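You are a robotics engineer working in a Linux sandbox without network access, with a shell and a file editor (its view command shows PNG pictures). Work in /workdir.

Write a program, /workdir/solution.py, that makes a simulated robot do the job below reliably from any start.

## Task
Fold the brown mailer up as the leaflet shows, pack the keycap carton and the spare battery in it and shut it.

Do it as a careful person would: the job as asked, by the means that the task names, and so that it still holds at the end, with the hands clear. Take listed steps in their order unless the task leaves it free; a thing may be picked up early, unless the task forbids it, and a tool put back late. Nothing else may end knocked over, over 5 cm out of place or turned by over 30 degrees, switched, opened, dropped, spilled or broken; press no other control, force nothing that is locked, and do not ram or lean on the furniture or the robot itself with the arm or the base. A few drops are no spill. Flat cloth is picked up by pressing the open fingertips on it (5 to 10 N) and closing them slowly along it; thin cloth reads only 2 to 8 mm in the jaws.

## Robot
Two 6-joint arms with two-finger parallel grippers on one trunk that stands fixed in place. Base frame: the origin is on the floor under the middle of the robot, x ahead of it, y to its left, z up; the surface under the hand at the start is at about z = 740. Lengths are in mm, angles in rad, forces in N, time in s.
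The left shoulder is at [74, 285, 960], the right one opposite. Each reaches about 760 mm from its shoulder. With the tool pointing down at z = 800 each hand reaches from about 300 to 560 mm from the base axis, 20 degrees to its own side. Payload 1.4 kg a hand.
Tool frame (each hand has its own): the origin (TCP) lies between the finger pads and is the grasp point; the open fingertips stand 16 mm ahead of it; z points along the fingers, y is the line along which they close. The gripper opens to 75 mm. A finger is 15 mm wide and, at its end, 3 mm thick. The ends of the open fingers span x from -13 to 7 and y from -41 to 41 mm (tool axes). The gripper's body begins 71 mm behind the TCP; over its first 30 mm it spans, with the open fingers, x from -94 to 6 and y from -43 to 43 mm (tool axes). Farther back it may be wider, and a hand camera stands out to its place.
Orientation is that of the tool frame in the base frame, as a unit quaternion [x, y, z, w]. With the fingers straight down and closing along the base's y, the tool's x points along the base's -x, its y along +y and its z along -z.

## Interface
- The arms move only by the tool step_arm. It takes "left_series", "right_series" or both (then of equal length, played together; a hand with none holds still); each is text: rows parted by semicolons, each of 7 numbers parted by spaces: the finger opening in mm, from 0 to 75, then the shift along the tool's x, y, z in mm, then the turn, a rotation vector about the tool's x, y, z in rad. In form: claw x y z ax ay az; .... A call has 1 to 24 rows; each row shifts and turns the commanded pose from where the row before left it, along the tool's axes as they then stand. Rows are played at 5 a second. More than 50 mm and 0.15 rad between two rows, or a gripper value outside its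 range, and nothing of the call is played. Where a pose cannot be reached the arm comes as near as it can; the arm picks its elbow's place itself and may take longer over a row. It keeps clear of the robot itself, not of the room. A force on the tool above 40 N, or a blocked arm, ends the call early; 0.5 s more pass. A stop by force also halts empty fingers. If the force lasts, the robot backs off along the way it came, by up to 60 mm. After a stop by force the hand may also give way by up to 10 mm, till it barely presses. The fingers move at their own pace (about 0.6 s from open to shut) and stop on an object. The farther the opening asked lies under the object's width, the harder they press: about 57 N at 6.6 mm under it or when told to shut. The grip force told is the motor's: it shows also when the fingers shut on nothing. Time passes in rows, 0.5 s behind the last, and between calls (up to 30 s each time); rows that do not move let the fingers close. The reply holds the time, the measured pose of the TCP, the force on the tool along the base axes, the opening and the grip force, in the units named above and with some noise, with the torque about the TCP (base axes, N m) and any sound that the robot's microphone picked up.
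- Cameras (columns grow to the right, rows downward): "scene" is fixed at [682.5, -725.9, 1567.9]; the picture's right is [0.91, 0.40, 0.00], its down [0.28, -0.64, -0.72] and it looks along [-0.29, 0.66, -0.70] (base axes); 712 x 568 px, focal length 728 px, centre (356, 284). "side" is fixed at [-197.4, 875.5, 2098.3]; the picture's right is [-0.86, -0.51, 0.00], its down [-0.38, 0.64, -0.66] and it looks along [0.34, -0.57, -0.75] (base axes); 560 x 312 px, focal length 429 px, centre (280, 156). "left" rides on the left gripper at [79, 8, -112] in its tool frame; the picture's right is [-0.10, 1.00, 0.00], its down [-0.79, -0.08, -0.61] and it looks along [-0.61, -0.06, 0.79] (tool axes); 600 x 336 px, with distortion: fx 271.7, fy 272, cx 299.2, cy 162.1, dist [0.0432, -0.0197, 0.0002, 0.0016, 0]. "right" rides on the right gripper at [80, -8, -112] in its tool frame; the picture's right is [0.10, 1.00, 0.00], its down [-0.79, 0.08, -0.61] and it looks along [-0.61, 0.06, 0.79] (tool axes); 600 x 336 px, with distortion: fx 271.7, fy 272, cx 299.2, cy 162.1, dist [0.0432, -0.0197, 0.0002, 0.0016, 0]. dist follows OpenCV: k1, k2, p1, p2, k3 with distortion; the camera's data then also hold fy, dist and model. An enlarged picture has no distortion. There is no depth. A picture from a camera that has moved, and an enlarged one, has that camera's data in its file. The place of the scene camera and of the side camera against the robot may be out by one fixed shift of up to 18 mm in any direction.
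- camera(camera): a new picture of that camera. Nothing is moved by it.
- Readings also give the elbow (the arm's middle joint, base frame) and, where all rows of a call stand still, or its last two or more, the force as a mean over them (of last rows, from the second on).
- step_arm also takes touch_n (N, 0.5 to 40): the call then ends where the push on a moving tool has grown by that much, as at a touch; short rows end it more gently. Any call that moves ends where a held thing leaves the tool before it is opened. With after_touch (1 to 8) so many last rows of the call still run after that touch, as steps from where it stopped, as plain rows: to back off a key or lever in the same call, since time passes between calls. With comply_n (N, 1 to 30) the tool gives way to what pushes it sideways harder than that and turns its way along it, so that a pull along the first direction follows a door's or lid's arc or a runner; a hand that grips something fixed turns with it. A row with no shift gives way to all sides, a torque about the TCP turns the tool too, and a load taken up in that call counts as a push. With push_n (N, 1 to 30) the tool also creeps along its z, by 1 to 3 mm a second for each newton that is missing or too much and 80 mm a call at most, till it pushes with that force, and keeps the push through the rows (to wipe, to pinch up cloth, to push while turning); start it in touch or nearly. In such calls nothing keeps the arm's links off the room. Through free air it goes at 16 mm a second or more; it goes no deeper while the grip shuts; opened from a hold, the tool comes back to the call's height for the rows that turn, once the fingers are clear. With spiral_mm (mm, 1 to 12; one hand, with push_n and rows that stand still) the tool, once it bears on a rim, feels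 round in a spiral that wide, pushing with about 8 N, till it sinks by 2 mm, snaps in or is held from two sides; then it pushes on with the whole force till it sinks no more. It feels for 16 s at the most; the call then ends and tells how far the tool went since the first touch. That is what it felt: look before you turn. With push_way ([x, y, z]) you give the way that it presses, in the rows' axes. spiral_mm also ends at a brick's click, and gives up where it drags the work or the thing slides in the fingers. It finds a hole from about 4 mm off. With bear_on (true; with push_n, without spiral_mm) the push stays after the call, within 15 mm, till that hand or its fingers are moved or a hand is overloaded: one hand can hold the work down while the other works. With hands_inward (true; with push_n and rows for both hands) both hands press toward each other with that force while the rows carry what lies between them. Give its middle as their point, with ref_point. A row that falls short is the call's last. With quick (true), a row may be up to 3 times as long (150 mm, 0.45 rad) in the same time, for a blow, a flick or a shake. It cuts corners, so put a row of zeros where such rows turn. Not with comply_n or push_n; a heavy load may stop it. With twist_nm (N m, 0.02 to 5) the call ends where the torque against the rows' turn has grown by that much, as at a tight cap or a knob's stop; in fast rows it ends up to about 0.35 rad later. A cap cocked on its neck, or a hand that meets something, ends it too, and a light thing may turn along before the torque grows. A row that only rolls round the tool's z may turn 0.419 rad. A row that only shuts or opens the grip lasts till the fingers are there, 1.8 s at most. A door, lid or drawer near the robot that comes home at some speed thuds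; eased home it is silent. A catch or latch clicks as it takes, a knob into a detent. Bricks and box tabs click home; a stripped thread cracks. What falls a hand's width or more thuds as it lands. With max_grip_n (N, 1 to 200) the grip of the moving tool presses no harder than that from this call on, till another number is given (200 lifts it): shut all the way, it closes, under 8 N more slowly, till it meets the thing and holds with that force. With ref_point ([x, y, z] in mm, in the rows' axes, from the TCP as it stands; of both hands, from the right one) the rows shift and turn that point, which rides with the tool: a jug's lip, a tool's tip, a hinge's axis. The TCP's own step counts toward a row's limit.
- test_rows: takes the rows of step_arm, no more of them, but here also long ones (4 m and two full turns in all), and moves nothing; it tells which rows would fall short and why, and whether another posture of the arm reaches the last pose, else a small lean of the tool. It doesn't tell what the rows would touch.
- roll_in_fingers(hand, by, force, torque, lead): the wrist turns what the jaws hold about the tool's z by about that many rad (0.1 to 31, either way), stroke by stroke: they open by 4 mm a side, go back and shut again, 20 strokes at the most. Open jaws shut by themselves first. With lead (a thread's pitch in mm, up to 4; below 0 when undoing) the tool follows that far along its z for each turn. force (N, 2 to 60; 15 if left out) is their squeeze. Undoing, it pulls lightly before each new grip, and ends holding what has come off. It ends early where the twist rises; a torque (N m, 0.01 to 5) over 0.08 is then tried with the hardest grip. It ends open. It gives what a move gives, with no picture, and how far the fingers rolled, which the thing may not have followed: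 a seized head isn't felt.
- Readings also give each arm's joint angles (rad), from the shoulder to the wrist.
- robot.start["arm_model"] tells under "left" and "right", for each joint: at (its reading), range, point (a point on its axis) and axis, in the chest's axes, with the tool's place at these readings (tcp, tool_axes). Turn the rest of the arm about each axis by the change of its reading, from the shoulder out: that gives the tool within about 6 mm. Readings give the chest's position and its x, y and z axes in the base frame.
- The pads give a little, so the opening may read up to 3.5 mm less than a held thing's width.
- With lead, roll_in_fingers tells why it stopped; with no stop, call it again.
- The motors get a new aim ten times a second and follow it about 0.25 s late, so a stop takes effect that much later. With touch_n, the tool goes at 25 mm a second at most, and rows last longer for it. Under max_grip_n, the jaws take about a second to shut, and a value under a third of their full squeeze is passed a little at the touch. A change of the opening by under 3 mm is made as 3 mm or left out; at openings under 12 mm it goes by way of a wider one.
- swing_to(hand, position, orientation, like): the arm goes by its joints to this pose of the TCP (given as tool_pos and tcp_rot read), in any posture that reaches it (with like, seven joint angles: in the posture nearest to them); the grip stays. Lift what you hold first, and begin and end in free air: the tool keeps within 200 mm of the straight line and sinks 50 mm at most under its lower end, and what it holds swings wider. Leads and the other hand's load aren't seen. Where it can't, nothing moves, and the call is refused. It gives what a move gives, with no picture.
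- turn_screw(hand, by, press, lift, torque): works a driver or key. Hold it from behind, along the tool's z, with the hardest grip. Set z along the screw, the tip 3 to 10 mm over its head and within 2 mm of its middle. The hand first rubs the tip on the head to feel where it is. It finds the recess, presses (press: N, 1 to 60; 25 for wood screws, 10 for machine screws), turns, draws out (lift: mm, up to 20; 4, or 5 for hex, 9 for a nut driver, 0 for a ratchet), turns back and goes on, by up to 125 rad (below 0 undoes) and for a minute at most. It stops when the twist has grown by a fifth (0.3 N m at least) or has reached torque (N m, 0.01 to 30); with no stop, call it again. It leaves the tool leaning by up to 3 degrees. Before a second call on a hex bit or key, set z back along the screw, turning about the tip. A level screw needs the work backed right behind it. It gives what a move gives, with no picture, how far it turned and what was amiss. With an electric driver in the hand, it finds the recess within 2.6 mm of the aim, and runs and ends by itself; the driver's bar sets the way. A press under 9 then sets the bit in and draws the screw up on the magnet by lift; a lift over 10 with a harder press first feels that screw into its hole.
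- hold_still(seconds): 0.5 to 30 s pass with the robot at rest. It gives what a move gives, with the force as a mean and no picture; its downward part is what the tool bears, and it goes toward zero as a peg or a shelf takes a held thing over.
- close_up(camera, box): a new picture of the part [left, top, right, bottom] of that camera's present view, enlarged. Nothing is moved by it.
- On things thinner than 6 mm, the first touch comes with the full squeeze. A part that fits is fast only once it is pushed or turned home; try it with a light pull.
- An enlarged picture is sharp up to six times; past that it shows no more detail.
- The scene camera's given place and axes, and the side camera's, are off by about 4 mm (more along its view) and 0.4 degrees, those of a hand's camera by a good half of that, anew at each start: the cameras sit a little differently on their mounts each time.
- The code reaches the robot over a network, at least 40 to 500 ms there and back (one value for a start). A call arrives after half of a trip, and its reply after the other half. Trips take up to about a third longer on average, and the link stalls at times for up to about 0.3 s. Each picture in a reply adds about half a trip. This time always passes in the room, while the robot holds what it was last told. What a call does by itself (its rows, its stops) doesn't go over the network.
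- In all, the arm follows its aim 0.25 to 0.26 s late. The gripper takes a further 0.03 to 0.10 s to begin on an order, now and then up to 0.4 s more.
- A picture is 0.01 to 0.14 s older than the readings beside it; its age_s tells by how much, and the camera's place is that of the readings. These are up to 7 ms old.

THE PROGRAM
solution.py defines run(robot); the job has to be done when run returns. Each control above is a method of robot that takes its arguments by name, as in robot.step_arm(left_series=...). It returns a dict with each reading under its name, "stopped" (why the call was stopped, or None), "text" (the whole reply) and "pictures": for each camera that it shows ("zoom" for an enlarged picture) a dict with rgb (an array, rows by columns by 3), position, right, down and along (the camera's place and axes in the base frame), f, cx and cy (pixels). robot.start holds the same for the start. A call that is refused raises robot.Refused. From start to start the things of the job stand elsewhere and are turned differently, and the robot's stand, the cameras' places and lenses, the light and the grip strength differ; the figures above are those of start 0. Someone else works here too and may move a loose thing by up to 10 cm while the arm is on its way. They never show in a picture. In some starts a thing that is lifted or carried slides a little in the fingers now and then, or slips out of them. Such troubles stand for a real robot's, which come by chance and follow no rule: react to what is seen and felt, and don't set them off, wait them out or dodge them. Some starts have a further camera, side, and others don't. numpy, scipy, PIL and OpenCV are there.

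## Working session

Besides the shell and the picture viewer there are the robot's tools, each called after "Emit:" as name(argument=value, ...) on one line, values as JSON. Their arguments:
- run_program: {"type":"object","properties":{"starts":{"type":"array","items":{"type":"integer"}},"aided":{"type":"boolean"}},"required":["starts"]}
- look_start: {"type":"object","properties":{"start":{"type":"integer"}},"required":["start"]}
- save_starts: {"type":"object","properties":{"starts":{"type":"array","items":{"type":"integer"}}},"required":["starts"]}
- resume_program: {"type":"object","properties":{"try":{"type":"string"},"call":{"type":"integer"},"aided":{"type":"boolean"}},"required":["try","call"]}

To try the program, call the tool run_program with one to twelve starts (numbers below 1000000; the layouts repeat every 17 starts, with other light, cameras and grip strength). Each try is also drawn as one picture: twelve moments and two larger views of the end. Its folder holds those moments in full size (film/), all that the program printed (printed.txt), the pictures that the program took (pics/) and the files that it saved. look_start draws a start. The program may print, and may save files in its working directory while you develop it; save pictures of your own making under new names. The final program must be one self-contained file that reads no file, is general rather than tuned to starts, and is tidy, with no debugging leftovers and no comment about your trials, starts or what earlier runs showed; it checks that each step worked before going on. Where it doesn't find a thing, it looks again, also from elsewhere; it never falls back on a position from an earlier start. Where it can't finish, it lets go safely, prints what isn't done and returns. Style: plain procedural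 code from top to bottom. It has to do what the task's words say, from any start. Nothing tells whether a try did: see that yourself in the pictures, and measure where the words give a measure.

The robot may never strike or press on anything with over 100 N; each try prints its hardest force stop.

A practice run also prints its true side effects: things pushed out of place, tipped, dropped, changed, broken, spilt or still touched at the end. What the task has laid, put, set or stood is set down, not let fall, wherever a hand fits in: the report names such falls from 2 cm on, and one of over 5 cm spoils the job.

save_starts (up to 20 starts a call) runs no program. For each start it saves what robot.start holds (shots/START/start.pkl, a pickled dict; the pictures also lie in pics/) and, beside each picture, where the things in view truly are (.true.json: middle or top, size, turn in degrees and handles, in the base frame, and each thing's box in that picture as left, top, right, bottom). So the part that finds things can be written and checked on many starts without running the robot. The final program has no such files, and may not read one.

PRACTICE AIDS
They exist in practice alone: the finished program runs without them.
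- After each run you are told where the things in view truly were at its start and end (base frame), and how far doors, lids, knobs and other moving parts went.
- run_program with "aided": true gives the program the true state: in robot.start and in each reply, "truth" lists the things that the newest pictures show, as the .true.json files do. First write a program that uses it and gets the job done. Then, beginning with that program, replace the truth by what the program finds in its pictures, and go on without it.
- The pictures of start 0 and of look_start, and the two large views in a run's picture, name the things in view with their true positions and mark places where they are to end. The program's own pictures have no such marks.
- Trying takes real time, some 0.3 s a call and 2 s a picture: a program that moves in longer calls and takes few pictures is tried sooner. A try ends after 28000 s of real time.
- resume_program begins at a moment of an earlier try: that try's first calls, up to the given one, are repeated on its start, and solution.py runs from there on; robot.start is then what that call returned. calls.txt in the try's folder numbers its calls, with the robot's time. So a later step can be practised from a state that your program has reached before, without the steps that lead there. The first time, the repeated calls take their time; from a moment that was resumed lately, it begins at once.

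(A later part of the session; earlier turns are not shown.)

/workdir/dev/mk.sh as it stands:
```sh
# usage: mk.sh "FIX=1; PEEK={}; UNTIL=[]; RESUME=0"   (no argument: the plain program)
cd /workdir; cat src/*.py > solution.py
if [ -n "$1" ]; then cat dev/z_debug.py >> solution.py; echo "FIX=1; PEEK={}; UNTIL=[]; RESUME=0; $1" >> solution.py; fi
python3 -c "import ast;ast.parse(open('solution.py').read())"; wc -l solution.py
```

```bash
cd /workdir && cut -c1-220 runs/123_start129/log.txt
```

```text
resumed achieve lock the side wall R 219 miss 1.7
== achieve lock the side wall R #219 t409
 look0 #233 t446 lift_side_flap:1244 sh0.58 0.2s box [384  80 -90] moved [0 0 0] err [ 1.  -0.7 -0.6] Lbe=92 back=83 Rbe=92 Lfe=94 front=87(-2) Router=51 Rfe=93 Rtop=9 Rinner=8 F -3 -0 17 / 4 -1 -2 | H -22 4 8 (3 1 -20) 
 look1 #239 t460 roll_side_wall:1282 sh0.32 0.5s box [384  80 -89] moved [0 0 1] err [ 1.  -0.5  0.4] Router=60 Rtop=10 Rinner=10(+3) F -0 0 19 / 4 -3 6 | H -24 3 7 (2 1 -21) W 57 -8 55 (-2.2 2.1 -5.2) g62 lag 18 -12 -10
lock the side wall: the side flap has slipped between the fingers
 look2 #246 t469 achieve:1777 sh0.63 2.9s box [384  80 -90] moved [ 0  0 -1] err [ 0.1 -0.4 -0.6] lid=-20(-2) Router=46(-2) Rtop=1(+4) Rinner=1 
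 look3 #251 t486 roll_side_wall:1282 sh0.59 0.5s box [383  80 -90] moved [-1  0  1] err [-0.9 -0.  -0. ] Router=89(-2) Rtop=85 Rinner=13 F -1 -1 21 / 1 -0 2 | H -24 3 7 (0 1 -19) W 39 2 60 (1.1 0.5 -2.0) g62 lag -0 -2 -4
   #254 stopped in row 4 (right hand): the held thing left the tool; the commanded pose is now the measured one
   #258 heard: click, click
   anchored [-3.  0. -2.] [0. 0. 0.] -> [1. 2. 0.] [0. 1. 1.]
 look4 #267 t511 achieve:1777 sh0.74 1.0s box [386  80 -90] moved [2 0 0] err [ 1.3 -0.2 -0.2] lid=-20(-2) Rbe=90 Router=90 Rfe=90 Rtop=90 Rinner=89 
== achieve lock the side wall L #267 t511
 look5 #277 t533 lift_side_flap:1244 sh0.66 0.2s box [386  80 -90] moved [0 0 0] err [ 1.4 -0.2  0. ] back=88(+2) Louter=46 Ltop=11 Linner=10 F -2 2 14 / 1 -0 -2 | H -23 2 8 (3 0 -17) W 157 -10 104 (-1.2 0.3 -0.0) g62 la
 look6 #283 t546 roll_side_wall:1282 sh0.38 0.5s box [385  80 -90] moved [0 0 0] err [ 1.2 -0.4 -0.2] Louter=87(-2) Ltop=94(-5) Linner=11(+5) F 1 -0 19 / 0 1 2 | H -25 2 7 (1 0 -17) W 43 -1 58 (0.7 -0.7 -0.6) g62 lag 4 -
   #286 stopped in row 4 (left hand): the held thing left the tool; the commanded pose is now the measured one
   #289 heard: click, click
   anchored [-0.  1. -1.] [-1. -2. -4.] -> [-0.  0. -1.] [-0. -2. -1.]
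 look7 #298 t570 achieve:1777 sh0.80 0.9s box [387  80 -91] moved [ 1  0 -1] err [ 0.5  0.  -0.1] Lbe=90 Louter=90 Ltop=91 Linner=89 Lfe=90 
Stopped: stopping before handle battery pack. Not done: packing, shutting the lid.
  peek8 #303 end box [0 1] -1 F 2 3 0 / 1 0 1 | H -119 -19 143 (0 -0 0) W 115 -22 140 (0.1 -0.4 2.4) g8 lag 0 -2 -4
done t574 calls 303 real 396
```

```bash
cd /workdir && bash dev/mk.sh 'FIX=0'
```

```text
1971 solution.py
```

Emit:
run_program(starts=[138,139,140,141,142,143,144,145,146,147,148,149], aided=true)

```text
start 138: the program ran to its end; ended at 803 s after 422 calls; force stops 1, the hardest at 40 N; side effects: none; picture: runs/124_start138/film.png
truly, at the start (base frame, mm): brown mailer middle [425.0, -9.0, 741.0], turned -160.0 degrees; keycap carton middle [435.0, -382.0, 748.0], turned 26.0 degrees; brown mailer inside top [427.0, -13.0, 743.0], turned -160.0 degrees; spare battery middle [436.0, 187.0, 749.0], turned 63.0 degrees; test card middle [80.0, 540.0, 850.0], turned 3.0 degrees; brown mailer right lid wing middle [389.0, -201.0, 741.0], turned to 0.0 degrees (shut 90.0, open 0.0); pass stamp middle [-50.0, 640.0, 889.0], turned 0.0 degrees; bench screwdriver middle [60.0, 770.0, 865.0], turned 12.0 degrees; brown mailer tuck flap middle [509.0, -241.0, 741.0], turned to -0.0 degrees (shut 90.0, open 0.0); brown mailer right back ear middle [351.0, -124.0, 741.0], turned to 0.0 degrees (shut 90.0, open 0.0)
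truly, at the end (base frame, mm): brown mailer middle [387.0, 5.0, 741.0], turned -92.0 degrees; keycap carton middle [391.0, -18.0, 751.0], turned 87.0 degrees; brown mailer inside top [391.0, 5.0, 743.0], turned -92.0 degrees; spare battery middle [389.0, 57.0, 752.0], turned 1.0 degrees; brown mailer right wall top middle [384.0, -80.0, 803.0], turned to 88.1 degrees (shut 90.0, open 0.0); brown mailer left wall top middle [390.0, 91.0, 802.0], turned to 90.8 degrees (shut 90.0, open 0.0); brown mailer right lid wing middle [385.0, -72.0, 778.0], turned to 89.5 degrees (shut 90.0, open 0.0); brown mailer right outer wall middle [384.0, -83.0, 772.0], turned to 89.5 degrees (shut 90.0, open 0.0); brown mailer left lid wing middle [391.0, 82.0, 778.0], turned to 91.1 degrees (shut 90.0, open 0.0); brown mailer right inner wall middle [384.0, -76.0, 773.0], turned to 91.2 degrees (shut 90.0, open 0.0); brown mailer left outer wall middle [390.0, 94.0, 772.0], turned to 89.5 degrees (shut 90.0, open 0.0); brown mailer left front ear middle [360.0, 92.0, 771.0], turned to 89.5 degrees (shut 90.0, open 0.0); brown mailer right front ear middle [353.0, -78.0, 771.0], turned to 89.5 degrees (shut 90.0, open 0.0); brown mailer left inner wall middle [390.0, 87.0, 772.0], turned to 88.5 degrees (shut 90.0, open 0.0); brown mailer right back ear middle [413.0, -81.0, 770.0], turned to 89.5 degrees (shut 90.0, open 0.0); brown mailer left back ear middle [420.0, 89.0, 770.0], turned to 89.5 degrees (shut 90.0, open 0.0)
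truly, parts that move: brown mailer right lid wing turns from 90 (shut) to 0 (open) degrees: 0 at the start, -0.1 to 156.6 on the way, 89.5 at the end; brown mailer tuck flap turns from 90 (shut) to 0 (open) degrees: -0 at the start, -1.1 to 131.6 on the way, 88.1 at the end; brown mailer right back ear turns from 90 (shut) to 0 (open) degrees: 0 at the start, -25.9 to 155.5 on the way, 89.5 at the end; brown mailer lid turns from 90 (shut) to 0 (open) degrees: -0 at the start, -41.8 to 91.5 on the way, 91.5 at the end; brown mailer back wall turns from 90 (shut) to 0 (open) degrees: -0 at the start, -0 to 145.8 on the way, 91 at the end; brown mailer right inner wall turns from 90 (shut) to 0 (open) degrees: -0 at the start, -0 to 112 on the way, 91.2 at the end; brown mailer right wall top turns from 90 (shut) to 0 (open) degrees: -0 at the start, -0.2 to 92.9 on the way, 88.1 at the end; brown mailer front wall turns from 90 (shut) to 0 (open) degrees: 0 at the start, 0 to 144.9 on the way, 89.4 at the end

start 139: the program ran to its end; ended at 697 s after 402 calls; force stops 0; side effects: none; picture: runs/124_start139/film.png
truly, at the start (base frame, mm): brown mailer middle [421.0, -114.0, 741.0], turned -165.0 degrees; keycap carton middle [299.0, -404.0, 748.0], turned 76.0 degrees; brown mailer inside top [422.0, -118.0, 743.0], turned -165.0 degrees; spare battery middle [291.0, 126.0, 749.0], turned 150.0 degrees; brown mailer right front ear middle [295.0, -61.0, 741.0], turned to -0.0 degrees (shut 90.0, open 0.0); brown mailer front wall middle [400.0, -33.0, 741.0], turned to 0.0 degrees (shut 90.0, open 0.0); brown mailer right outer wall middle [306.0, -144.0, 741.0], turned to -0.0 degrees (shut 90.0, open 0.0); brown mailer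 right wall top middle [273.0, -153.0, 741.0], turned to 0.0 degrees (shut 90.0, open 0.0); brown mailer right lid wing middle [367.0, -302.0, 741.0], turned to 0.0 degrees (shut 90.0, open 0.0); brown mailer right inner wall middle [241.0, -161.0, 741.0], turned to 0.0 degrees (shut 90.0, open 0.0); brown mailer right back ear middle [337.0, -222.0, 741.0], turned to 0.0 degrees (shut 90.0, open 0.0); brown mailer lid middle [463.0, -276.0, 741.0], turned to -0.0 degrees (shut 90.0, open 0.0); brown mailer back wall middle [442.0, -196.0, 741.0], turned to -0.0 degrees (shut 90.0, open 0.0); brown mailer left front ear middle [505.0, -6.0, 741.0], turned to -0.0 degrees (shut 90.0, open 0.0); brown mailer tuck flap middle [483.0, -353.0, 741.0], turned to -0.0 degrees (shut 90.0, open 0.0); brown mailer left outer wall middle [536.0, -84.0, 741.0], turned to -0.0 degrees (shut 90.0, open 0.0)
truly, at the end (base frame, mm): brown mailer middle [379.0, 0.0, 741.0], turned -94.0 degrees; keycap carton middle [380.0, -22.0, 751.0], turned -96.0 degrees; brown mailer inside top [383.0, 0.0, 743.0], turned -94.0 degrees; spare battery middle [388.0, 51.0, 752.0], turned 179.0 degrees; brown mailer right wall top middle [373.0, -85.0, 803.0], turned to 89.3 degrees (shut 90.0, open 0.0); brown mailer left wall top middle [385.0, 85.0, 802.0], turned to 92.0 degrees (shut 90.0, open 0.0); brown mailer right lid wing middle [375.0, -77.0, 778.0], turned to 89.8 degrees (shut 90.0, open 0.0); brown mailer left lid wing middle [386.0, 76.0, 778.0], turned to 90.4 degrees (shut 90.0, open 0.0); brown mailer right outer wall middle [373.0, -88.0, 772.0], turned to 89.5 degrees (shut 90.0, open 0.0); brown mailer right inner wall middle [373.0, -81.0, 773.0], turned to 90.1 degrees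 (shut 90.0, open 0.0); brown mailer left outer wall middle [386.0, 88.0, 772.0], turned to 89.6 degrees (shut 90.0, open 0.0); brown mailer left front ear middle [355.0, 87.0, 771.0], turned to 89.5 degrees (shut 90.0, open 0.0); brown mailer right front ear middle [342.0, -83.0, 771.0], turned to 89.5 degrees (shut 90.0, open 0.0); brown mailer left inner wall middle [385.0, 81.0, 772.0], turned to 87.4 degrees (shut 90.0, open 0.0); brown mailer right back ear middle [402.0, -87.0, 770.0], turned to 89.5 degrees (shut 90.0, open 0.0); brown mailer left back ear middle [415.0, 83.0, 770.0], turned to 89.5 degrees (shut 90.0, open 0.0)
truly, parts that move: brown mailer right front ear turns from 90 (shut) to 0 (open) degrees: -0 at the start, -25.5 to 163.2 on the way, 89.5 at the end; brown mailer front wall turns from 90 (shut) to 0 (open) degrees: 0 at the start, -0.5 to 145.6 on the way, 89.4 at the end; brown mailer right outer wall turns from 90 (shut) to 0 (open) degrees: -0 at the start, -0.1 to 90.4 on the way, 89.5 at the end; brown mailer right wall top turns from 90 (shut) to 0 (open) degrees: 0 at the start, -0.2 to 93.3 on the way, 89.3 at the end; brown mailer right lid wing turns from 90 (shut) to 0 (open) degrees: 0 at the start, 0 to 157.9 on the way, 89.8 at the end; brown mailer right inner wall turns from 90 (shut) to 0 (open) degrees: 0 at the start, 0 to 111.3 on the way, 90.1 at the end; brown mailer right back ear turns from 90 (shut) to 0 (open) degrees: 0 at the start, -24.9 to 154.4 on the way, 89.5 at the end; brown mailer lid turns from 90 (shut) to 0 (open) degrees: -0 at the start, -42.2 to 91.5 on the way, 91.5 at the end

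start 140: the program ran to its end; ended at 648 s after 368 calls; force stops 0; side effects: none; picture: runs/124_start140/film.png
truly, at the start (base frame, mm): brown mailer middle [448.0, 54.0, 741.0], turned -148.0 degrees; keycap carton middle [401.0, -377.0, 748.0], turned 19.0 degrees; brown mailer inside top [451.0, 51.0, 743.0], turned -148.0 degrees; spare battery middle [323.0, 326.0, 749.0], turned -125.0 degrees; brown mailer right front ear middle [312.0, 66.0, 741.0], turned to -0.0 degrees (shut 90.0, open 0.0); brown mailer front wall middle [404.0, 125.0, 741.0], turned to 0.0 degrees (shut 90.0, open 0.0); brown mailer right outer wall middle [348.0, -9.0, 741.0], turned to -0.0 degrees (shut 90.0, open 0.0); brown mailer right wall top middle [319.0, -28.0, 741.0], turned to 0.0 degrees (shut 90.0, open 0.0); brown mailer right inner wall middle [291.0, -45.0, 741.0], turned to 0.0 degrees (shut 90.0, open 0.0); brown mailer left front ear middle [496.0, 182.0, 741.0], turned to -0.0 degrees (shut 90.0, open 0.0); brown mailer right back ear middle [401.0, -74.0, 741.0], turned to 0.0 degrees (shut 90.0, open 0.0); brown mailer left outer wall middle [549.0, 118.0, 741.0], turned to -0.0 degrees (shut 90.0, open 0.0); brown mailer back wall middle [494.0, -17.0, 741.0], turned to -0.0 degrees (shut 90.0, open 0.0); brown mailer left wall top middle [578.0, 136.0, 741.0], turned to 0.0 degrees (shut 90.0, open 0.0); brown mailer left inner wall middle [606.0, 153.0, 741.0], turned to 0.0 degrees (shut 90.0, open 0.0); brown mailer left back ear middle [585.0, 42.0, 741.0], turned to 0.0 degrees (shut 90.0, open 0.0)
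truly, at the end (base frame, mm): brown mailer middle [380.0, 8.0, 741.0], turned -95.0 degrees; keycap carton middle [383.0, -11.0, 751.0], turned 85.0 degrees; brown mailer inside top [384.0, 8.0, 743.0], turned -95.0 degrees; spare battery middle [386.0, 61.0, 752.0], turned 177.0 degrees; brown mailer right wall top middle [373.0, -77.0, 803.0], turned to 89.6 degrees (shut 90.0, open 0.0); brown mailer left wall top middle [387.0, 93.0, 802.0], turned to 90.5 degrees (shut 90.0, open 0.0); brown mailer right lid wing middle [375.0, -69.0, 778.0], turned to 89.0 degrees (shut 90.0, open 0.0); brown mailer left lid wing middle [388.0, 85.0, 778.0], turned to 89.0 degrees (shut 90.0, open 0.0); brown mailer right outer wall middle [373.0, -80.0, 772.0], turned to 89.5 degrees (shut 90.0, open 0.0); brown mailer right inner wall middle [373.0, -73.0, 773.0], turned to 89.8 degrees (shut 90.0, open 0.0); brown mailer left outer wall middle [388.0, 96.0, 772.0], turned to 89.5 degrees (shut 90.0, open 0.0); brown mailer left front ear middle [357.0, 95.0, 771.0], turned to 89.5 degrees (shut 90.0, open 0.0); brown mailer right front ear middle [342.0, -74.0, 771.0], turned to 89.5 degrees (shut 90.0, open 0.0); brown mailer left inner wall middle [387.0, 89.0, 772.0], turned to 88.8 degrees (shut 90.0, open 0.0); brown mailer left back ear middle [417.0, 90.0, 770.0], turned to 89.5 degrees (shut 90.0, open 0.0); brown mailer lid middle [381.0, 8.0, 800.0], turned to 91.5 degrees (shut 90.0, open 0.0)
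truly, parts that move: brown mailer right front ear turns from 90 (shut) to 0 (open) degrees: -0 at the start, -26.4 to 164.1 on the way, 89.5 at the end; brown mailer front wall turns from 90 (shut) to 0 (open) degrees: 0 at the start, 0 to 145.9 on the way, 89.3 at the end; brown mailer right outer wall turns from 90 (shut) to 0 (open) degrees: -0 at the start, -0.1 to 90.5 on the way, 89.5 at the end; brown mailer right wall top turns from 90 (shut) to 0 (open) degrees: 0 at the start, -0.2 to 95.3 on the way, 89.6 at the end; brown mailer right inner wall turns from 90 (shut) to 0 (open) degrees: 0 at the start, 0 to 110.8 on the way, 89.8 at the end; brown mailer left front ear turns from 90 (shut) to 0 (open) degrees: -0 at the start, -26.4 to 161.2 on the way, 89.5 at the end; brown mailer right back ear turns from 90 (shut) to 0 (open) degrees: 0 at the start, -27.3 to 156.7 on the way, 89.5 at the end; brown mailer left outer wall turns from 90 (shut) to 0 (open) degrees: -0 at the start, -0 to 90.4 on the way, 89.5 at the end

start 141: the program ran to its end; ended at 737 s after 421 calls; force stops 0; side effects: none; picture: runs/124_start141/film.png
truly, at the start (base frame, mm): brown mailer middle [495.0, 5.0, 741.0], turned 118.0 degrees; keycap carton middle [457.0, -424.0, 748.0], turned -98.0 degrees; brown mailer inside top [491.0, 3.0, 743.0], turned 118.0 degrees; spare battery middle [529.0, 231.0, 749.0], turned -106.0 degrees; test card middle [130.0, 590.0, 850.0], turned 3.0 degrees; brown mailer tuck flap middle [277.0, -111.0, 741.0], turned to -0.0 degrees (shut 90.0, open 0.0); brown mailer left lid wing middle [394.0, -162.0, 741.0], turned to 0.0 degrees (shut 90.0, open 0.0); brown mailer lid middle [347.0, -74.0, 741.0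], turned to -0.0 degrees (shut 90.0, open 0.0); brown mailer left back ear middle [473.0, -130.0, 741.0], turned to 0.0 degrees (shut 90.0, open 0.0); brown mailer right lid wing middle [300.0, 14.0, 741.0], turned to 0.0 degrees (shut 90.0, open 0.0); brown mailer back wall middle [420.0, -35.0, 741.0], turned to -0.0 degrees (shut 90.0, open 0.0); brown mailer right back ear middle [370.0, 62.0, 741.0], turned to 0.0 degrees (shut 90.0, open 0.0); brown mailer right inner wall middle [407.0, 169.0, 741.0], turned to 0.0 degrees (shut 90.0, open 0.0); pass stamp middle [0.0, 690.0, 889.0], turned 0.0 degrees; brown mailer left outer wall middle [551.0, -100.0, 741.0], turned to -0.0 degrees (shut 90.0, open 0.0); brown mailer left wall top middle [567.0, -129.0, 741.0], turned to 0.0 degrees (shut 90.0, open 0.0)
truly, at the end (base frame, mm): brown mailer middle [382.0, -6.0, 741.0], turned -94.0 degrees; keycap carton middle [385.0, -26.0, 751.0], turned 86.0 degrees; brown mailer inside top [386.0, -6.0, 743.0], turned -94.0 degrees; spare battery middle [387.0, 45.0, 752.0], turned 177.0 degrees; brown mailer right wall top middle [377.0, -91.0, 803.0], turned to 89.7 degrees (shut 90.0, open 0.0); brown mailer left wall top middle [388.0, 79.0, 803.0], turned to 90.4 degrees (shut 90.0, open 0.0); brown mailer right lid wing middle [378.0, -83.0, 778.0], turned to 90.0 degrees (shut 90.0, open 0.0); brown mailer right outer wall middle [377.0, -94.0, 772.0], turned to 89.5 degrees (shut 90.0, open 0.0); brown mailer left lid wing middle [388.0, 71.0, 778.0], turned to 90.3 degrees (shut 90.0, open 0.0); brown mailer right inner wall middle [377.0, -87.0, 773.0], turned to 89.6 degrees (shut 90.0, open 0.0); brown mailer left outer wall middle [388.0, 83.0, 772.0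], turned to 89.5 degrees (shut 90.0, open 0.0); brown mailer left front ear middle [357.0, 81.0, 771.0], turned to 89.5 degrees (shut 90.0, open 0.0); brown mailer left inner wall middle [388.0, 76.0, 772.0], turned to 88.9 degrees (shut 90.0, open 0.0); brown mailer right back ear middle [406.0, -93.0, 770.0], turned to 89.5 degrees (shut 90.0, open 0.0); brown mailer left back ear middle [418.0, 77.0, 770.0], turned to 89.5 degrees (shut 90.0, open 0.0); brown mailer lid middle [383.0, -6.0, 800.0], turned to 91.5 degrees (shut 90.0, open 0.0)
truly, parts that move: brown mailer tuck flap turns from 90 (shut) to 0 (open) degrees: -0 at the start, -1.2 to 128.5 on the way, 88.1 at the end; brown mailer left lid wing turns from 90 (shut) to 0 (open) degrees: 0 at the start, 0 to 158.4 on the way, 90.3 at the end; brown mailer lid turns from 90 (shut) to 0 (open) degrees: -0 at the start, -41.9 to 91.5 on the way, 91.5 at the end; brown mailer left back ear turns from 90 (shut) to 0 (open) degrees: 0 at the start, -25.8 to 154.4 on the way, 89.5 at the end; brown mailer right lid wing turns from 90 (shut) to 0 (open) degrees: 0 at the start, 0 to 158.1 on the way, 90 at the end; brown mailer back wall turns from 90 (shut) to 0 (open) degrees: -0 at the start, -0.1 to 145.7 on the way, 91.1 at the end; brown mailer right back ear turns from 90 (shut) to 0 (open) degrees: 0 at the start, -25.8 to 157 on the way, 89.5 at the end; brown mailer right inner wall turns from 90 (shut) to 0 (open) degrees: 0 at the start, 0 to 110.7 on the way, 89.6 at the end

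start 142: the program ran to its end; ended at 665 s after 361 calls; force stops 0; side effects: none; picture: runs/124_start142/film.png
truly, at the start (base frame, mm): brown mailer middle [442.0, -81.0, 741.0], turned -104.0 degrees; keycap carton middle [518.0, -314.0, 748.0], turned -151.0 degrees; brown mailer inside top [446.0, -82.0, 743.0], turned -104.0 degrees; spare battery middle [382.0, 221.0, 749.0], turned -62.0 degrees; brown mailer left front ear middle [388.0, 45.0, 741.0], turned to -0.0 degrees (shut 90.0, open 0.0); brown mailer front wall middle [360.0, -60.0, 741.0], turned to 0.0 degrees (shut 90.0, open 0.0); brown mailer left outer wall middle [471.0, 35.0, 741.0], turned to -0.0 degrees (shut 90.0, open 0.0); brown mailer left wall top middle [479.0, 68.0, 741.0], turned to 0.0 degrees (shut 90.0, open 0.0); brown mailer left inner wall middle [487.0, 100.0, 741.0], turned to 0.0 degrees (shut 90.0, open 0.0); brown mailer right front ear middle [335.0, -166.0, 741.0], turned to -0.0 degrees (shut 90.0, open 0.0); brown mailer left back ear middle [549.0, 5.0, 741.0], turned to 0.0 degrees (shut 90.0, open 0.0); brown mailer right outer wall middle [413.0, -196.0, 741.0], turned to -0.0 degrees (shut 90.0, open 0.0); brown mailer back wall middle [524.0, -101.0, 741.0], turned to -0.0 degrees (shut 90.0, open 0.0); brown mailer right wall top middle [405.0, -229.0, 741.0], turned to 0.0 degrees (shut 90.0, open 0.0); brown mailer right inner wall middle [397.0, -261.0, 741.0], turned to 0.0 degrees (shut 90.0, open 0.0); brown mailer right back ear middle [496.0, -206.0, 741.0], turned to 0.0 degrees (shut 90.0, open 0.0)
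truly, at the end (base frame, mm): brown mailer middle [375.0, 6.0, 741.0], turned -96.0 degrees; keycap carton middle [380.0, -10.0, 751.0], turned -95.0 degrees; brown mailer inside top [379.0, 6.0, 743.0], turned -96.0 degrees; spare battery middle [388.0, 58.0, 752.0], turned -6.0 degrees; brown mailer left wall top middle [383.0, 91.0, 802.0], turned to 90.5 degrees (shut 90.0, open 0.0); brown mailer right wall top middle [367.0, -79.0, 803.0], turned to 89.6 degrees (shut 90.0, open 0.0); brown mailer left lid wing middle [384.0, 82.0, 778.0], turned to 90.3 degrees (shut 90.0, open 0.0); brown mailer right lid wing middle [369.0, -71.0, 778.0], turned to 89.1 degrees (shut 90.0, open 0.0); brown mailer left outer wall middle [384.0, 94.0, 772.0], turned to 89.5 degrees (shut 90.0, open 0.0); brown mailer left front ear middle [353.0, 94.0, 771.0], turned to 89.5 degrees (shut 90.0, open 0.0); brown mailer right outer wall middle [367.0, -82.0, 772.0], turned to 89.5 degrees (shut 90.0, open 0.0); brown mailer left inner wall middle [383.0, 87.0, 772.0], turned to 88.8 degrees (shut 90.0, open 0.0); brown mailer right inner wall middle [367.0, -75.0, 773.0], turned to 89.7 degrees (shut 90.0, open 0.0); brown mailer right back ear middle [397.0, -82.0, 770.0], turned to 89.5 degrees (shut 90.0, open 0.0); brown mailer left back ear middle [413.0, 88.0, 770.0], turned to 89.5 degrees (shut 90.0, open 0.0); brown mailer lid middle [376.0, 6.0, 800.0], turned to 91.5 degrees (shut 90.0, open 0.0)
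truly, parts that move: brown mailer left front ear turns from 90 (shut) to 0 (open) degrees: -0 at the start, -25.4 to 163 on the way, 89.5 at the end; brown mailer front wall turns from 90 (shut) to 0 (open) degrees: 0 at the start, 0 to 145.5 on the way, 89.3 at the end; brown mailer left outer wall turns from 90 (shut) to 0 (open) degrees: -0 at the start, -0 to 90.4 on the way, 89.5 at the end; brown mailer left wall top turns from 90 (shut) to 0 (open) degrees: 0 at the start, -0.2 to 98.8 on the way, 90.5 at the end; brown mailer left inner wall turns from 90 (shut) to 0 (open) degrees: 0 at the start, 0 to 108.3 on the way, 88.8 at the end; brown mailer right front ear turns from 90 (shut) to 0 (open) degrees: -0 at the start, -25.4 to 164.3 on the way, 89.5 at the end; brown mailer left back ear turns from 90 (shut) to 0 (open) degrees: 0 at the start, -27.9 to 158.9 on the way, 89.5 at the end; brown mailer right outer wall turns from 90 (shut) to 0 (open) degrees: -0 at the start, -0.1 to 90.5 on the way, 89.5 at the end

start 143: the program ran to its end; ended at 759 s after 411 calls; force stops 1, the hardest at 40 N; side effects: none; picture: runs/124_start143/film.png
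truly, at the start (base frame, mm): brown mailer middle [460.0, 38.0, 741.0], turned -42.0 degrees; keycap carton middle [408.0, -300.0, 748.0], turned -119.0 degrees; brown mailer inside top [462.0, 41.0, 743.0], turned -42.0 degrees; spare battery middle [399.0, 402.0, 749.0], turned 17.0 degrees; brown mailer front wall middle [403.0, -24.0, 741.0], turned to 0.0 degrees (shut 90.0, open 0.0); brown mailer left front ear middle [323.0, 50.0, 741.0], turned to -0.0 degrees (shut 90.0, open 0.0); brown mailer left inner wall middle [322.0, 163.0, 741.0], turned to 0.0 degrees (shut 90.0, open 0.0); brown mailer right front ear middle [484.0, -97.0, 741.0], turned to -0.0 degrees (shut 90.0, open 0.0); brown mailer left wall top middle [347.0, 141.0, 741.0], turned to 0.0 degrees (shut 90.0, open 0.0); brown mailer left outer wall middle [372.0, 118.0, 741.0], turned to -0.0 degrees (shut 90.0, open 0.0); brown mailer left back ear middle [435.0, 172.0, 741.0], turned to 0.0 degrees (shut 90.0, open 0.0); brown mailer right outer wall middle [548.0, -42.0, 741.0], turned to -0.0 degrees (shut 90.0, open 0.0); brown mailer right wall top middle [573.0, -65.0, 741.0], turned to 0.0 degrees (shut 90.0, open 0.0); brown mailer left lid wing middle [499.0, 229.0, 741.0], turned to 0.0 degrees (shut 90.0, open 0.0); brown mailer back wall middle [517.0, 100.0, 741.0], turned to -0.0 degrees (shut 90.0, open 0.0); brown mailer right inner wall middle [597.0, -87.0, 741.0], turned to 0.0 degrees (shut 90.0, open 0.0)
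truly, at the end (base frame, mm): brown mailer middle [373.0, 8.0, 741.0], turned -94.0 degrees; keycap carton middle [374.0, -12.0, 751.0], turned -95.0 degrees; brown mailer inside top [377.0, 7.0, 743.0], turned -94.0 degrees; spare battery middle [377.0, 60.0, 752.0], turned -2.0 degrees; brown mailer right wall top middle [368.0, -77.0, 803.0], turned to 89.2 degrees (shut 90.0, open 0.0); brown mailer left wall top middle [379.0, 93.0, 802.0], turned to 91.8 degrees (shut 90.0, open 0.0); brown mailer right lid wing middle [369.0, -69.0, 778.0], turned to 89.4 degrees (shut 90.0, open 0.0); brown mailer left lid wing middle [380.0, 85.0, 778.0], turned to 89.4 degrees (shut 90.0, open 0.0); brown mailer right outer wall middle [367.0, -81.0, 772.0], turned to 89.5 degrees (shut 90.0, open 0.0); brown mailer right front ear middle [337.0, -75.0, 771.0], turned to 89.5 degrees (shut 90.0, open 0.0); brown mailer left outer wall middle [379.0, 96.0, 772.0], turned to 89.6 degrees (shut 90.0, open 0.0); brown mailer left front ear middle [349.0, 95.0, 771.0], turned to 89.5 degrees (shut 90.0, open 0.0); brown mailer right inner wall middle [368.0, -74.0, 773.0], turned to 90.1 degrees (shut 90.0, open 0.0); brown mailer left inner wall middle [379.0, 89.0, 772.0], turned to 87.6 degrees (shut 90.0, open 0.0); brown mailer right back ear middle [397.0, -79.0, 770.0], turned to 89.5 degrees (shut 90.0, open 0.0); brown mailer left back ear middle [409.0, 91.0, 770.0], turned to 89.5 degrees (shut 90.0, open 0.0)
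truly, parts that move: brown mailer front wall turns from 90 (shut) to 0 (open) degrees: 0 at the start, -0.5 to 145.2 on the way, 89.4 at the end; brown mailer left front ear turns from 90 (shut) to 0 (open) degrees: -0 at the start, -24.5 to 158.8 on the way, 89.5 at the end; brown mailer left inner wall turns from 90 (shut) to 0 (open) degrees: 0 at the start, 0 to 111.9 on the way, 87.6 at the end; brown mailer right front ear turns from 90 (shut) to 0 (open) degrees: -0 at the start, -24.5 to 164.4 on the way, 89.5 at the end; brown mailer left wall top turns from 90 (shut) to 0 (open) degrees: 0 at the start, -0.3 to 98.9 on the way, 91.8 at the end; brown mailer left outer wall turns from 90 (shut) to 0 (open) degrees: -0 at the start, -0 to 90.4 on the way, 89.6 at the end; brown mailer left back ear turns from 90 (shut) to 0 (open) degrees: 0 at the start, -27.9 to 161.8 on the way, 89.5 at the end; brown mailer right outer wall turns from 90 (shut) to 0 (open) degrees: -0 at the start, -0.1 to 90.5 on the way, 89.5 at the end

start 144: the program ran to its end; ended at 745 s after 377 calls; force stops 0; side effects: none; picture: runs/124_start144/film.png
truly, at the start (base frame, mm): brown mailer middle [402.0, -9.0, 741.0], turned -105.0 degrees; keycap carton middle [391.0, -317.0, 748.0], turned 59.0 degrees; brown mailer inside top [406.0, -10.0, 743.0], turned -105.0 degrees; spare battery middle [389.0, 332.0, 749.0], turned -72.0 degrees; brown mailer left front ear middle [350.0, 117.0, 741.0], turned to -0.0 degrees (shut 90.0, open 0.0); brown mailer front wall middle [321.0, 13.0, 741.0], turned to 0.0 degrees (shut 90.0, open 0.0); brown mailer left outer wall middle [433.0, 106.0, 741.0], turned to -0.0 degrees (shut 90.0, open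 0.0); brown mailer left wall top middle [441.0, 139.0, 741.0], turned to 0.0 degrees (shut 90.0, open 0.0); brown mailer left inner wall middle [450.0, 171.0, 741.0], turned to 0.0 degrees (shut 90.0, open 0.0); brown mailer right front ear middle [294.0, -93.0, 741.0], turned to -0.0 degrees (shut 90.0, open 0.0); brown mailer left back ear middle [511.0, 75.0, 741.0], turned to 0.0 degrees (shut 90.0, open 0.0); brown mailer right outer wall middle [372.0, -124.0, 741.0], turned to -0.0 degrees (shut 90.0, open 0.0); brown mailer back wall middle [484.0, -30.0, 741.0], turned to -0.0 degrees (shut 90.0, open 0.0); brown mailer right wall top middle [363.0, -157.0, 741.0], turned to 0.0 degrees (shut 90.0, open 0.0); brown mailer right inner wall middle [355.0, -189.0, 741.0], turned to 0.0 degrees (shut 90.0, open 0.0); brown mailer right back ear middle [455.0, -135.0, 741.0], turned to 0.0 degrees (shut 90.0, open 0.0)
truly, at the end (base frame, mm): brown mailer middle [375.0, -1.0, 741.0], turned -93.0 degrees; keycap carton middle [380.0, -18.0, 751.0], turned 87.0 degrees; brown mailer inside top [379.0, -1.0, 743.0], turned -93.0 degrees; spare battery middle [377.0, 51.0, 752.0], turned -1.0 degrees; brown mailer left wall top middle [379.0, 84.0, 802.0], turned to 92.6 degrees (shut 90.0, open 0.0); brown mailer right wall top middle [372.0, -86.0, 803.0], turned to 89.8 degrees (shut 90.0, open 0.0); brown mailer left lid wing middle [380.0, 76.0, 778.0], turned to 89.6 degrees (shut 90.0, open 0.0); brown mailer right lid wing middle [373.0, -78.0, 778.0], turned to 90.5 degrees (shut 90.0, open 0.0); brown mailer left outer wall middle [379.0, 88.0, 772.0], turned to 89.6 degrees (shut 90.0, open 0.0); brown mailer right outer wall middle [372.0, -89.0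, 772.0], turned to 89.5 degrees (shut 90.0, open 0.0); brown mailer left front ear middle [349.0, 86.0, 771.0], turned to 89.5 degrees (shut 90.0, open 0.0); brown mailer left inner wall middle [379.0, 81.0, 772.0], turned to 86.7 degrees (shut 90.0, open 0.0); brown mailer right inner wall middle [372.0, -82.0, 773.0], turned to 89.5 degrees (shut 90.0, open 0.0); brown mailer right front ear middle [341.0, -84.0, 771.0], turned to 89.5 degrees (shut 90.0, open 0.0); brown mailer right back ear middle [401.0, -87.0, 770.0], turned to 89.5 degrees (shut 90.0, open 0.0); brown mailer left back ear middle [409.0, 83.0, 770.0], turned to 89.5 degrees (shut 90.0, open 0.0)
truly, parts that move: brown mailer left front ear turns from 90 (shut) to 0 (open) degrees: -0 at the start, -27.9 to 163.7 on the way, 89.5 at the end; brown mailer front wall turns from 90 (shut) to 0 (open) degrees: 0 at the start, 0 to 146.7 on the way, 89.4 at the end; brown mailer left outer wall turns from 90 (shut) to 0 (open) degrees: -0 at the start, -0 to 90.4 on the way, 89.6 at the end; brown mailer left wall top turns from 90 (shut) to 0 (open) degrees: 0 at the start, -0.3 to 99.1 on the way, 92.6 at the end; brown mailer left inner wall turns from 90 (shut) to 0 (open) degrees: 0 at the start, 0 to 108.2 on the way, 86.7 at the end; brown mailer right front ear turns from 90 (shut) to 0 (open) degrees: -0 at the start, -27.9 to 166.8 on the way, 89.5 at the end; brown mailer left back ear turns from 90 (shut) to 0 (open) degrees: 0 at the start, -27.9 to 156 on the way, 89.5 at the end; brown mailer right outer wall turns from 90 (shut) to 0 (open) degrees: -0 at the start, -0 to 90.6 on the way, 89.5 at the end

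start 145: the program ran to its end; ended at 678 s after 391 calls; force stops 2, the hardest at 40 N; side effects: none; picture: runs/124_start145/film.png
truly, at the start (base frame, mm): brown mailer middle [355.0, -53.0, 741.0], turned -68.0 degrees; keycap carton middle [447.0, -461.0, 748.0], turned 133.0 degrees; brown mailer inside top [359.0, -52.0, 743.0], turned -68.0 degrees; spare battery middle [586.0, 277.0, 749.0], turned -61.0 degrees; brown mailer right front ear middle [318.0, -185.0, 741.0], turned to -0.0 degrees (shut 90.0, open 0.0); brown mailer right outer wall middle [399.0, -164.0, 741.0], turned to -0.0 degrees (shut 90.0, open 0.0); brown mailer right wall top middle [412.0, -195.0, 741.0], turned to 0.0 degrees (shut 90.0, open 0.0); brown mailer right inner wall middle [424.0, -226.0, 741.0], turned to 0.0 degrees (shut 90.0, open 0.0); brown mailer front wall middle [277.0, -84.0, 741.0], turned to 0.0 degrees (shut 90.0, open 0.0); brown mailer right back ear middle [473.0, -123.0, 741.0], turned to 0.0 degrees (shut 90.0, open 0.0); brown mailer back wall middle [434.0, -22.0, 741.0], turned to -0.0 degrees (shut 90.0, open 0.0); brown mailer right lid wing middle [548.0, -83.0, 741.0], turned to 0.0 degrees (shut 90.0, open 0.0); brown mailer left front ear middle [238.0, 17.0, 741.0], turned to -0.0 degrees (shut 90.0, open 0.0); brown mailer left outer wall middle [311.0, 57.0, 741.0], turned to -0.0 degrees (shut 90.0, open 0.0); brown mailer lid middle [511.0, 9.0, 741.0], turned to -0.0 degrees (shut 90.0, open 0.0); brown mailer left back ear middle [392.0, 79.0, 741.0], turned to 0.0 degrees (shut 90.0, open 0.0)
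truly, at the end (base frame, mm): brown mailer middle [368.0, 11.0, 741.0], turned -93.0 degrees; keycap carton middle [373.0, -8.0, 751.0], turned -95.0 degrees; spare battery middle [373.0, 62.0, 752.0], turned -1.0 degrees; brown mailer left wall top middle [373.0, 97.0, 803.0], turned to 89.7 degrees (shut 90.0, open 0.0); brown mailer right wall top middle [364.0, -74.0, 803.0], turned to 89.5 degrees (shut 90.0, open 0.0); brown mailer left lid wing middle [374.0, 89.0, 778.0], turned to 89.1 degrees (shut 90.0, open 0.0); brown mailer right lid wing middle [365.0, -66.0, 778.0], turned to 90.0 degrees (shut 90.0, open 0.0); brown mailer right outer wall middle [364.0, -77.0, 772.0], turned to 89.5 degrees (shut 90.0, open 0.0); brown mailer left outer wall middle [373.0, 100.0, 772.0], turned to 89.5 degrees (shut 90.0, open 0.0); brown mailer left front ear middle [342.0, 98.0, 771.0], turned to 89.5 degrees (shut 90.0, open 0.0); brown mailer left inner wall middle [373.0, 93.0, 773.0], turned to 89.7 degrees (shut 90.0, open 0.0); brown mailer right inner wall middle [364.0, -70.0, 773.0], turned to 89.8 degrees (shut 90.0, open 0.0); brown mailer right front ear middle [333.0, -72.0, 771.0], turned to 89.5 degrees (shut 90.0, open 0.0); brown mailer right back ear middle [393.0, -75.0, 770.0], turned to 89.5 degrees (shut 90.0, open 0.0); brown mailer lid middle [369.0, 11.0, 800.0], turned to 91.5 degrees (shut 90.0, open 0.0); brown mailer front wall middle [314.0, 14.0, 772.0], turned to 89.4 degrees (shut 90.0, open 0.0)
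truly, parts that move: brown mailer right front ear turns from 90 (shut) to 0 (open) degrees: -0 at the start, -26.7 to 163.2 on the way, 89.5 at the end; brown mailer right outer wall turns from 90 (shut) to 0 (open) degrees: -0 at the start, -0.1 to 90.5 on the way, 89.5 at the end; brown mailer right wall top turns from 90 (shut) to 0 (open) degrees: 0 at the start, -0.2 to 93.4 on the way, 89.5 at the end; brown mailer right inner wall turns from 90 (shut) to 0 (open) degrees: 0 at the start, 0 to 110.2 on the way, 89.8 at the end; brown mailer front wall turns from 90 (shut) to 0 (open) degrees: 0 at the start, 0 to 146 on the way, 89.4 at the end; brown mailer right back ear turns from 90 (shut) to 0 (open) degrees: 0 at the start, -27.3 to 156 on the way, 89.5 at the end; brown mailer back wall turns from 90 (shut) to 0 (open) degrees: -0 at the start, -0 to 146.2 on the way, 91 at the end; brown mailer right lid wing turns from 90 (shut) to 0 (open) degrees: 0 at the start, 0 to 158.4 on the way, 90 at the end

start 146: the program ran to its end; ended at 763 s after 444 calls; force stops 0; side effects: none; picture: runs/124_start146/film.png
truly, at the start (base frame, mm): brown mailer middle [520.0, 129.0, 741.0], turned 13.0 degrees; keycap carton middle [558.0, -89.0, 748.0], turned 154.0 degrees; brown mailer inside top [519.0, 133.0, 743.0], turned 13.0 degrees; spare battery middle [177.0, 440.0, 749.0], turned 56.0 degrees; brown mailer left lid wing middle [384.0, 270.0, 741.0], turned to 0.0 degrees (shut 90.0, open 0.0); brown mailer left back ear middle [395.0, 185.0, 741.0], turned to 0.0 degrees (shut 90.0, open 0.0); brown mailer left inner wall middle [339.0, 87.0, 741.0], turned to 0.0 degrees (shut 90.0, open 0.0); brown mailer left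 wall top middle [371.0, 94.0, 741.0], turned to 0.0 degrees (shut 90.0, open 0.0); brown mailer left outer wall middle [404.0, 102.0, 741.0], turned to -0.0 degrees (shut 90.0, open 0.0); brown mailer lid middle [481.0, 292.0, 741.0], turned to -0.0 degrees (shut 90.0, open 0.0); brown mailer back wall middle [500.0, 212.0, 741.0], turned to -0.0 degrees (shut 90.0, open 0.0); brown mailer tuck flap middle [463.0, 369.0, 741.0], turned to -0.0 degrees (shut 90.0, open 0.0); brown mailer left front ear middle [433.0, 23.0, 741.0], turned to -0.0 degrees (shut 90.0, open 0.0); brown mailer right lid wing middle [578.0, 315.0, 741.0], turned to 0.0 degrees (shut 90.0, open 0.0); brown mailer right back ear middle [606.0, 235.0, 741.0], turned to 0.0 degrees (shut 90.0, open 0.0); brown mailer front wall middle [539.0, 47.0, 741.0], turned to 0.0 degrees (shut 90.0, open 0.0)
truly, at the end (base frame, mm): brown mailer middle [385.0, 76.0, 741.0], turned -91.0 degrees; keycap carton middle [387.0, 51.0, 751.0], turned -90.0 degrees; brown mailer inside top [389.0, 76.0, 743.0], turned -91.0 degrees; spare battery middle [387.0, 124.0, 752.0], turned 2.0 degrees; brown mailer left wall top middle [386.0, 161.0, 802.0], turned to 90.7 degrees (shut 90.0, open 0.0); brown mailer right wall top middle [384.0, -9.0, 803.0], turned to 90.1 degrees (shut 90.0, open 0.0); brown mailer left lid wing middle [387.0, 153.0, 778.0], turned to 90.6 degrees (shut 90.0, open 0.0); brown mailer left front ear middle [355.0, 161.0, 771.0], turned to 89.5 degrees (shut 90.0, open 0.0); brown mailer left outer wall middle [386.0, 164.0, 772.0], turned to 89.5 degrees (shut 90.0, open 0.0); brown mailer right lid wing middle [385.0, -1.0, 778.0], turned to 89.8 degrees (shut 90.0, open 0.0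); brown mailer left inner wall middle [386.0, 157.0, 772.0], turned to 88.7 degrees (shut 90.0, open 0.0); brown mailer right outer wall middle [384.0, -13.0, 772.0], turned to 89.5 degrees (shut 90.0, open 0.0); brown mailer right inner wall middle [384.0, -5.0, 773.0], turned to 89.3 degrees (shut 90.0, open 0.0); brown mailer right front ear middle [353.0, -9.0, 771.0], turned to 89.5 degrees (shut 90.0, open 0.0); brown mailer left back ear middle [415.0, 161.0, 770.0], turned to 89.5 degrees (shut 90.0, open 0.0); brown mailer right back ear middle [414.0, -10.0, 770.0], turned to 89.5 degrees (shut 90.0, open 0.0)
truly, parts that move: brown mailer left lid wing turns from 90 (shut) to 0 (open) degrees: 0 at the start, 0 to 158.7 on the way, 90.6 at the end; brown mailer left back ear turns from 90 (shut) to 0 (open) degrees: 0 at the start, -28.7 to 161.1 on the way, 89.5 at the end; brown mailer left inner wall turns from 90 (shut) to 0 (open) degrees: 0 at the start, -12 to 107.7 on the way, 88.7 at the end; brown mailer left wall top turns from 90 (shut) to 0 (open) degrees: 0 at the start, -10.9 to 98.9 on the way, 90.7 at the end; brown mailer left outer wall turns from 90 (shut) to 0 (open) degrees: -0 at the start, -3.6 to 90.5 on the way, 89.5 at the end; brown mailer lid turns from 90 (shut) to 0 (open) degrees: -0 at the start, -45.5 to 91.5 on the way, 91.5 at the end; brown mailer back wall turns from 90 (shut) to 0 (open) degrees: -0 at the start, -7.5 to 147.2 on the way, 91.1 at the end; brown mailer tuck flap turns from 90 (shut) to 0 (open) degrees: -0 at the start, -1.2 to 124.8 on the way, 88.1 at the end

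start 147: the program ran to its end; ended at 840 s after 428 calls; force stops 1, the hardest at 40 N; side effects: none; picture: runs/124_start147/film.png
truly, at the start (base frame, mm): brown mailer middle [321.0, -63.0, 741.0], turned -106.0 degrees; keycap carton middle [354.0, -374.0, 748.0], turned 54.0 degrees; brown mailer inside top [325.0, -64.0, 743.0], turned -106.0 degrees; spare battery middle [235.0, 229.0, 749.0], turned -121.0 degrees; brown mailer left wall top middle [362.0, 84.0, 741.0], turned to 0.0 degrees (shut 90.0, open 0.0); brown mailer left outer wall middle [353.0, 52.0, 741.0], turned to -0.0 degrees (shut 90.0, open 0.0); brown mailer left inner wall middle [371.0, 117.0, 741.0], turned to 0.0 degrees (shut 90.0, open 0.0); brown mailer left front ear middle [270.0, 64.0, 741.0], turned to -0.0 degrees (shut 90.0, open 0.0); brown mailer left back ear middle [431.0, 20.0, 741.0], turned to 0.0 degrees (shut 90.0, open 0.0); brown mailer front wall middle [240.0, -40.0, 741.0], turned to 0.0 degrees (shut 90.0, open 0.0); brown mailer back wall middle [403.0, -86.0, 741.0], turned to -0.0 degrees (shut 90.0, open 0.0); brown mailer left lid wing middle [510.0, -12.0, 741.0], turned to 0.0 degrees (shut 90.0, open 0.0); brown mailer lid middle [482.0, -108.0, 741.0], turned to -0.0 degrees (shut 90.0, open 0.0); brown mailer right outer wall middle [289.0, -177.0, 741.0], turned to -0.0 degrees (shut 90.0, open 0.0); brown mailer right back ear middle [372.0, -190.0, 741.0], turned to 0.0 degrees (shut 90.0, open 0.0); brown mailer right wall top middle [280.0, -210.0, 741.0], turned to 0.0 degrees (shut 90.0, open 0.0)
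truly, at the end (base frame, mm): brown mailer middle [371.0, 17.0, 741.0], turned -94.0 degrees; brown mailer inside top [375.0, 16.0, 743.0], turned -94.0 degrees; spare battery middle [375.0, 69.0, 752.0], turned 178.0 degrees; brown mailer right wall top middle [365.0, -68.0, 803.0], turned to 89.7 degrees (shut 90.0, open 0.0); brown mailer left wall top middle [376.0, 102.0, 802.0], turned to 92.2 degrees (shut 90.0, open 0.0); brown mailer right lid wing middle [367.0, -60.0, 778.0], turned to 90.4 degrees (shut 90.0, open 0.0); brown mailer left lid wing middle [377.0, 94.0, 778.0], turned to 89.3 degrees (shut 90.0, open 0.0); brown mailer right outer wall middle [365.0, -72.0, 772.0], turned to 89.5 degrees (shut 90.0, open 0.0); brown mailer left front ear middle [346.0, 104.0, 771.0], turned to 89.5 degrees (shut 90.0, open 0.0); brown mailer left outer wall middle [377.0, 105.0, 772.0], turned to 89.6 degrees (shut 90.0, open 0.0); brown mailer right inner wall middle [365.0, -65.0, 773.0], turned to 89.6 degrees (shut 90.0, open 0.0); brown mailer left inner wall middle [376.0, 98.0, 772.0], turned to 87.1 degrees (shut 90.0, open 0.0); brown mailer right back ear middle [395.0, -70.0, 770.0], turned to 89.5 degrees (shut 90.0, open 0.0); brown mailer left back ear middle [406.0, 100.0, 770.0], turned to 89.5 degrees (shut 90.0, open 0.0); brown mailer lid middle [371.0, 17.0, 800.0], turned to 91.5 degrees (shut 90.0, open 0.0); brown mailer front wall middle [317.0, 20.0, 772.0], turned to 89.4 degrees (shut 90.0, open 0.0)
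truly, parts that move: brown mailer left wall top turns from 90 (shut) to 0 (open) degrees: 0 at the start, -0.3 to 99 on the way, 92.2 at the end; brown mailer left outer wall turns from 90 (shut) to 0 (open) degrees: -0 at the start, -0 to 90.4 on the way, 89.6 at the end; brown mailer left inner wall turns from 90 (shut) to 0 (open) degrees: 0 at the start, 0 to 111.6 on the way, 87.1 at the end; brown mailer left front ear turns from 90 (shut) to 0 (open) degrees: -0 at the start, -25.7 to 167.4 on the way, 89.5 at the end; brown mailer left back ear turns from 90 (shut) to 0 (open) degrees: 0 at the start, -26.2 to 158 on the way, 89.5 at the end; brown mailer front wall turns from 90 (shut) to 0 (open) degrees: 0 at the start, 0 to 145.7 on the way, 89.4 at the end; brown mailer back wall turns from 90 (shut) to 0 (open) degrees: -0 at the start, -0 to 145.9 on the way, 91.1 at the end; brown mailer left lid wing turns from 90 (shut) to 0 (open) degrees: 0 at the start, 0 to 156.4 on the way, 89.3 at the end

start 148: the program ran to its end; ended at 839 s after 397 calls; force stops 0; side effects: none; picture: runs/124_start148/film.png
truly, at the start (base frame, mm): brown mailer middle [503.0, -194.0, 741.0], turned 7.0 degrees; keycap carton middle [546.0, -409.0, 748.0], turned -132.0 degrees; brown mailer inside top [503.0, -190.0, 743.0], turned 7.0 degrees; spare battery middle [499.0, 344.0, 749.0], turned 18.0 degrees; test card middle [130.0, 590.0, 850.0], turned 3.0 degrees; brown mailer left front ear middle [406.0, -290.0, 741.0], turned to -0.0 degrees (shut 90.0, open 0.0); brown mailer left inner wall middle [319.0, -217.0, 741.0], turned to -0.0 degrees (shut 90.0, open 0.0); pass stamp middle [0.0, 690.0, 889.0], turned 0.0 degrees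; brown mailer left wall top middle [352.0, -213.0, 741.0], turned to -0.0 degrees (shut 90.0, open 0.0); brown mailer left outer wall middle [385.0, -209.0, 741.0], turned to -0.0 degrees (shut 90.0, open 0.0)
truly, at the end (base frame, mm): brown mailer middle [362.0, 8.0, 741.0], turned -95.0 degrees; keycap carton middle [369.0, -18.0, 751.0], turned -97.0 degrees; brown mailer inside top [366.0, 8.0, 743.0], turned -95.0 degrees; spare battery middle [371.0, 60.0, 752.0], turned -4.0 degrees; brown mailer left wall top middle [370.0, 93.0, 803.0], turned to 89.5 degrees (shut 90.0, open 0.0); brown mailer right wall top middle [354.0, -77.0, 803.0], turned to 89.5 degrees (shut 90.0, open 0.0); brown mailer left lid wing middle [370.0, 85.0, 778.0], turned to 89.6 degrees (shut 90.0, open 0.0); brown mailer left outer wall middle [370.0, 96.0, 772.0], turned to 89.5 degrees (shut 90.0, open 0.0); brown mailer left front ear middle [340.0, 96.0, 771.0], turned to 89.5 degrees (shut 90.0, open 0.0); brown mailer left inner wall middle [370.0, 89.0, 773.0], turned to 89.8 degrees (shut 90.0, open 0.0); brown mailer right lid wing middle [356.0, -68.0, 778.0], turned to 90.7 degrees (shut 90.0, open 0.0); brown mailer right outer wall middle [354.0, -80.0, 772.0], turned to 89.5 degrees (shut 90.0, open 0.0); brown mailer right inner wall middle [355.0, -73.0, 773.0], turned to 89.8 degrees (shut 90.0, open 0.0); brown mailer right front ear middle [324.0, -74.0, 771.0], turned to 89.5 degrees (shut 90.0, open 0.0); brown mailer right back ear middle [384.0, -79.0, 770.0], turned to 89.5 degrees (shut 90.0, open 0.0); brown mailer left back ear middle [399.0, 90.0, 770.0], turned to 89.5 degrees (shut 90.0, open 0.0)
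truly, parts that move: brown mailer left front ear turns from 90 (shut) to 0 (open) degrees: -0 at the start, -26.5 to 168.6 on the way, 89.5 at the end; brown mailer left inner wall turns from 90 (shut) to 0 (open) degrees: -0 at the start, -0 to 108.8 on the way, 89.8 at the end; brown mailer left wall top turns from 90 (shut) to 0 (open) degrees: -0 at the start, -0.5 to 99 on the way, 89.5 at the end; brown mailer left outer wall turns from 90 (shut) to 0 (open) degrees: -0 at the start, -0.1 to 90.4 on the way, 89.5 at the end; brown mailer front wall turns from 90 (shut) to 0 (open) degrees: 0 at the start, -0.4 to 145.9 on the way, 89.4 at the end; brown mailer left back ear turns from 90 (shut) to 0 (open) degrees: 0 at the start, -27.9 to 153.3 on the way, 89.5 at the end; brown mailer back wall turns from 90 (shut) to 0 (open) degrees: -0 at the start, -0.1 to 146.4 on the way, 91 at the end; brown mailer left lid wing turns from 90 (shut) to 0 (open) degrees: 0 at the start, 0 to 156.3 on the way, 89.6 at the end

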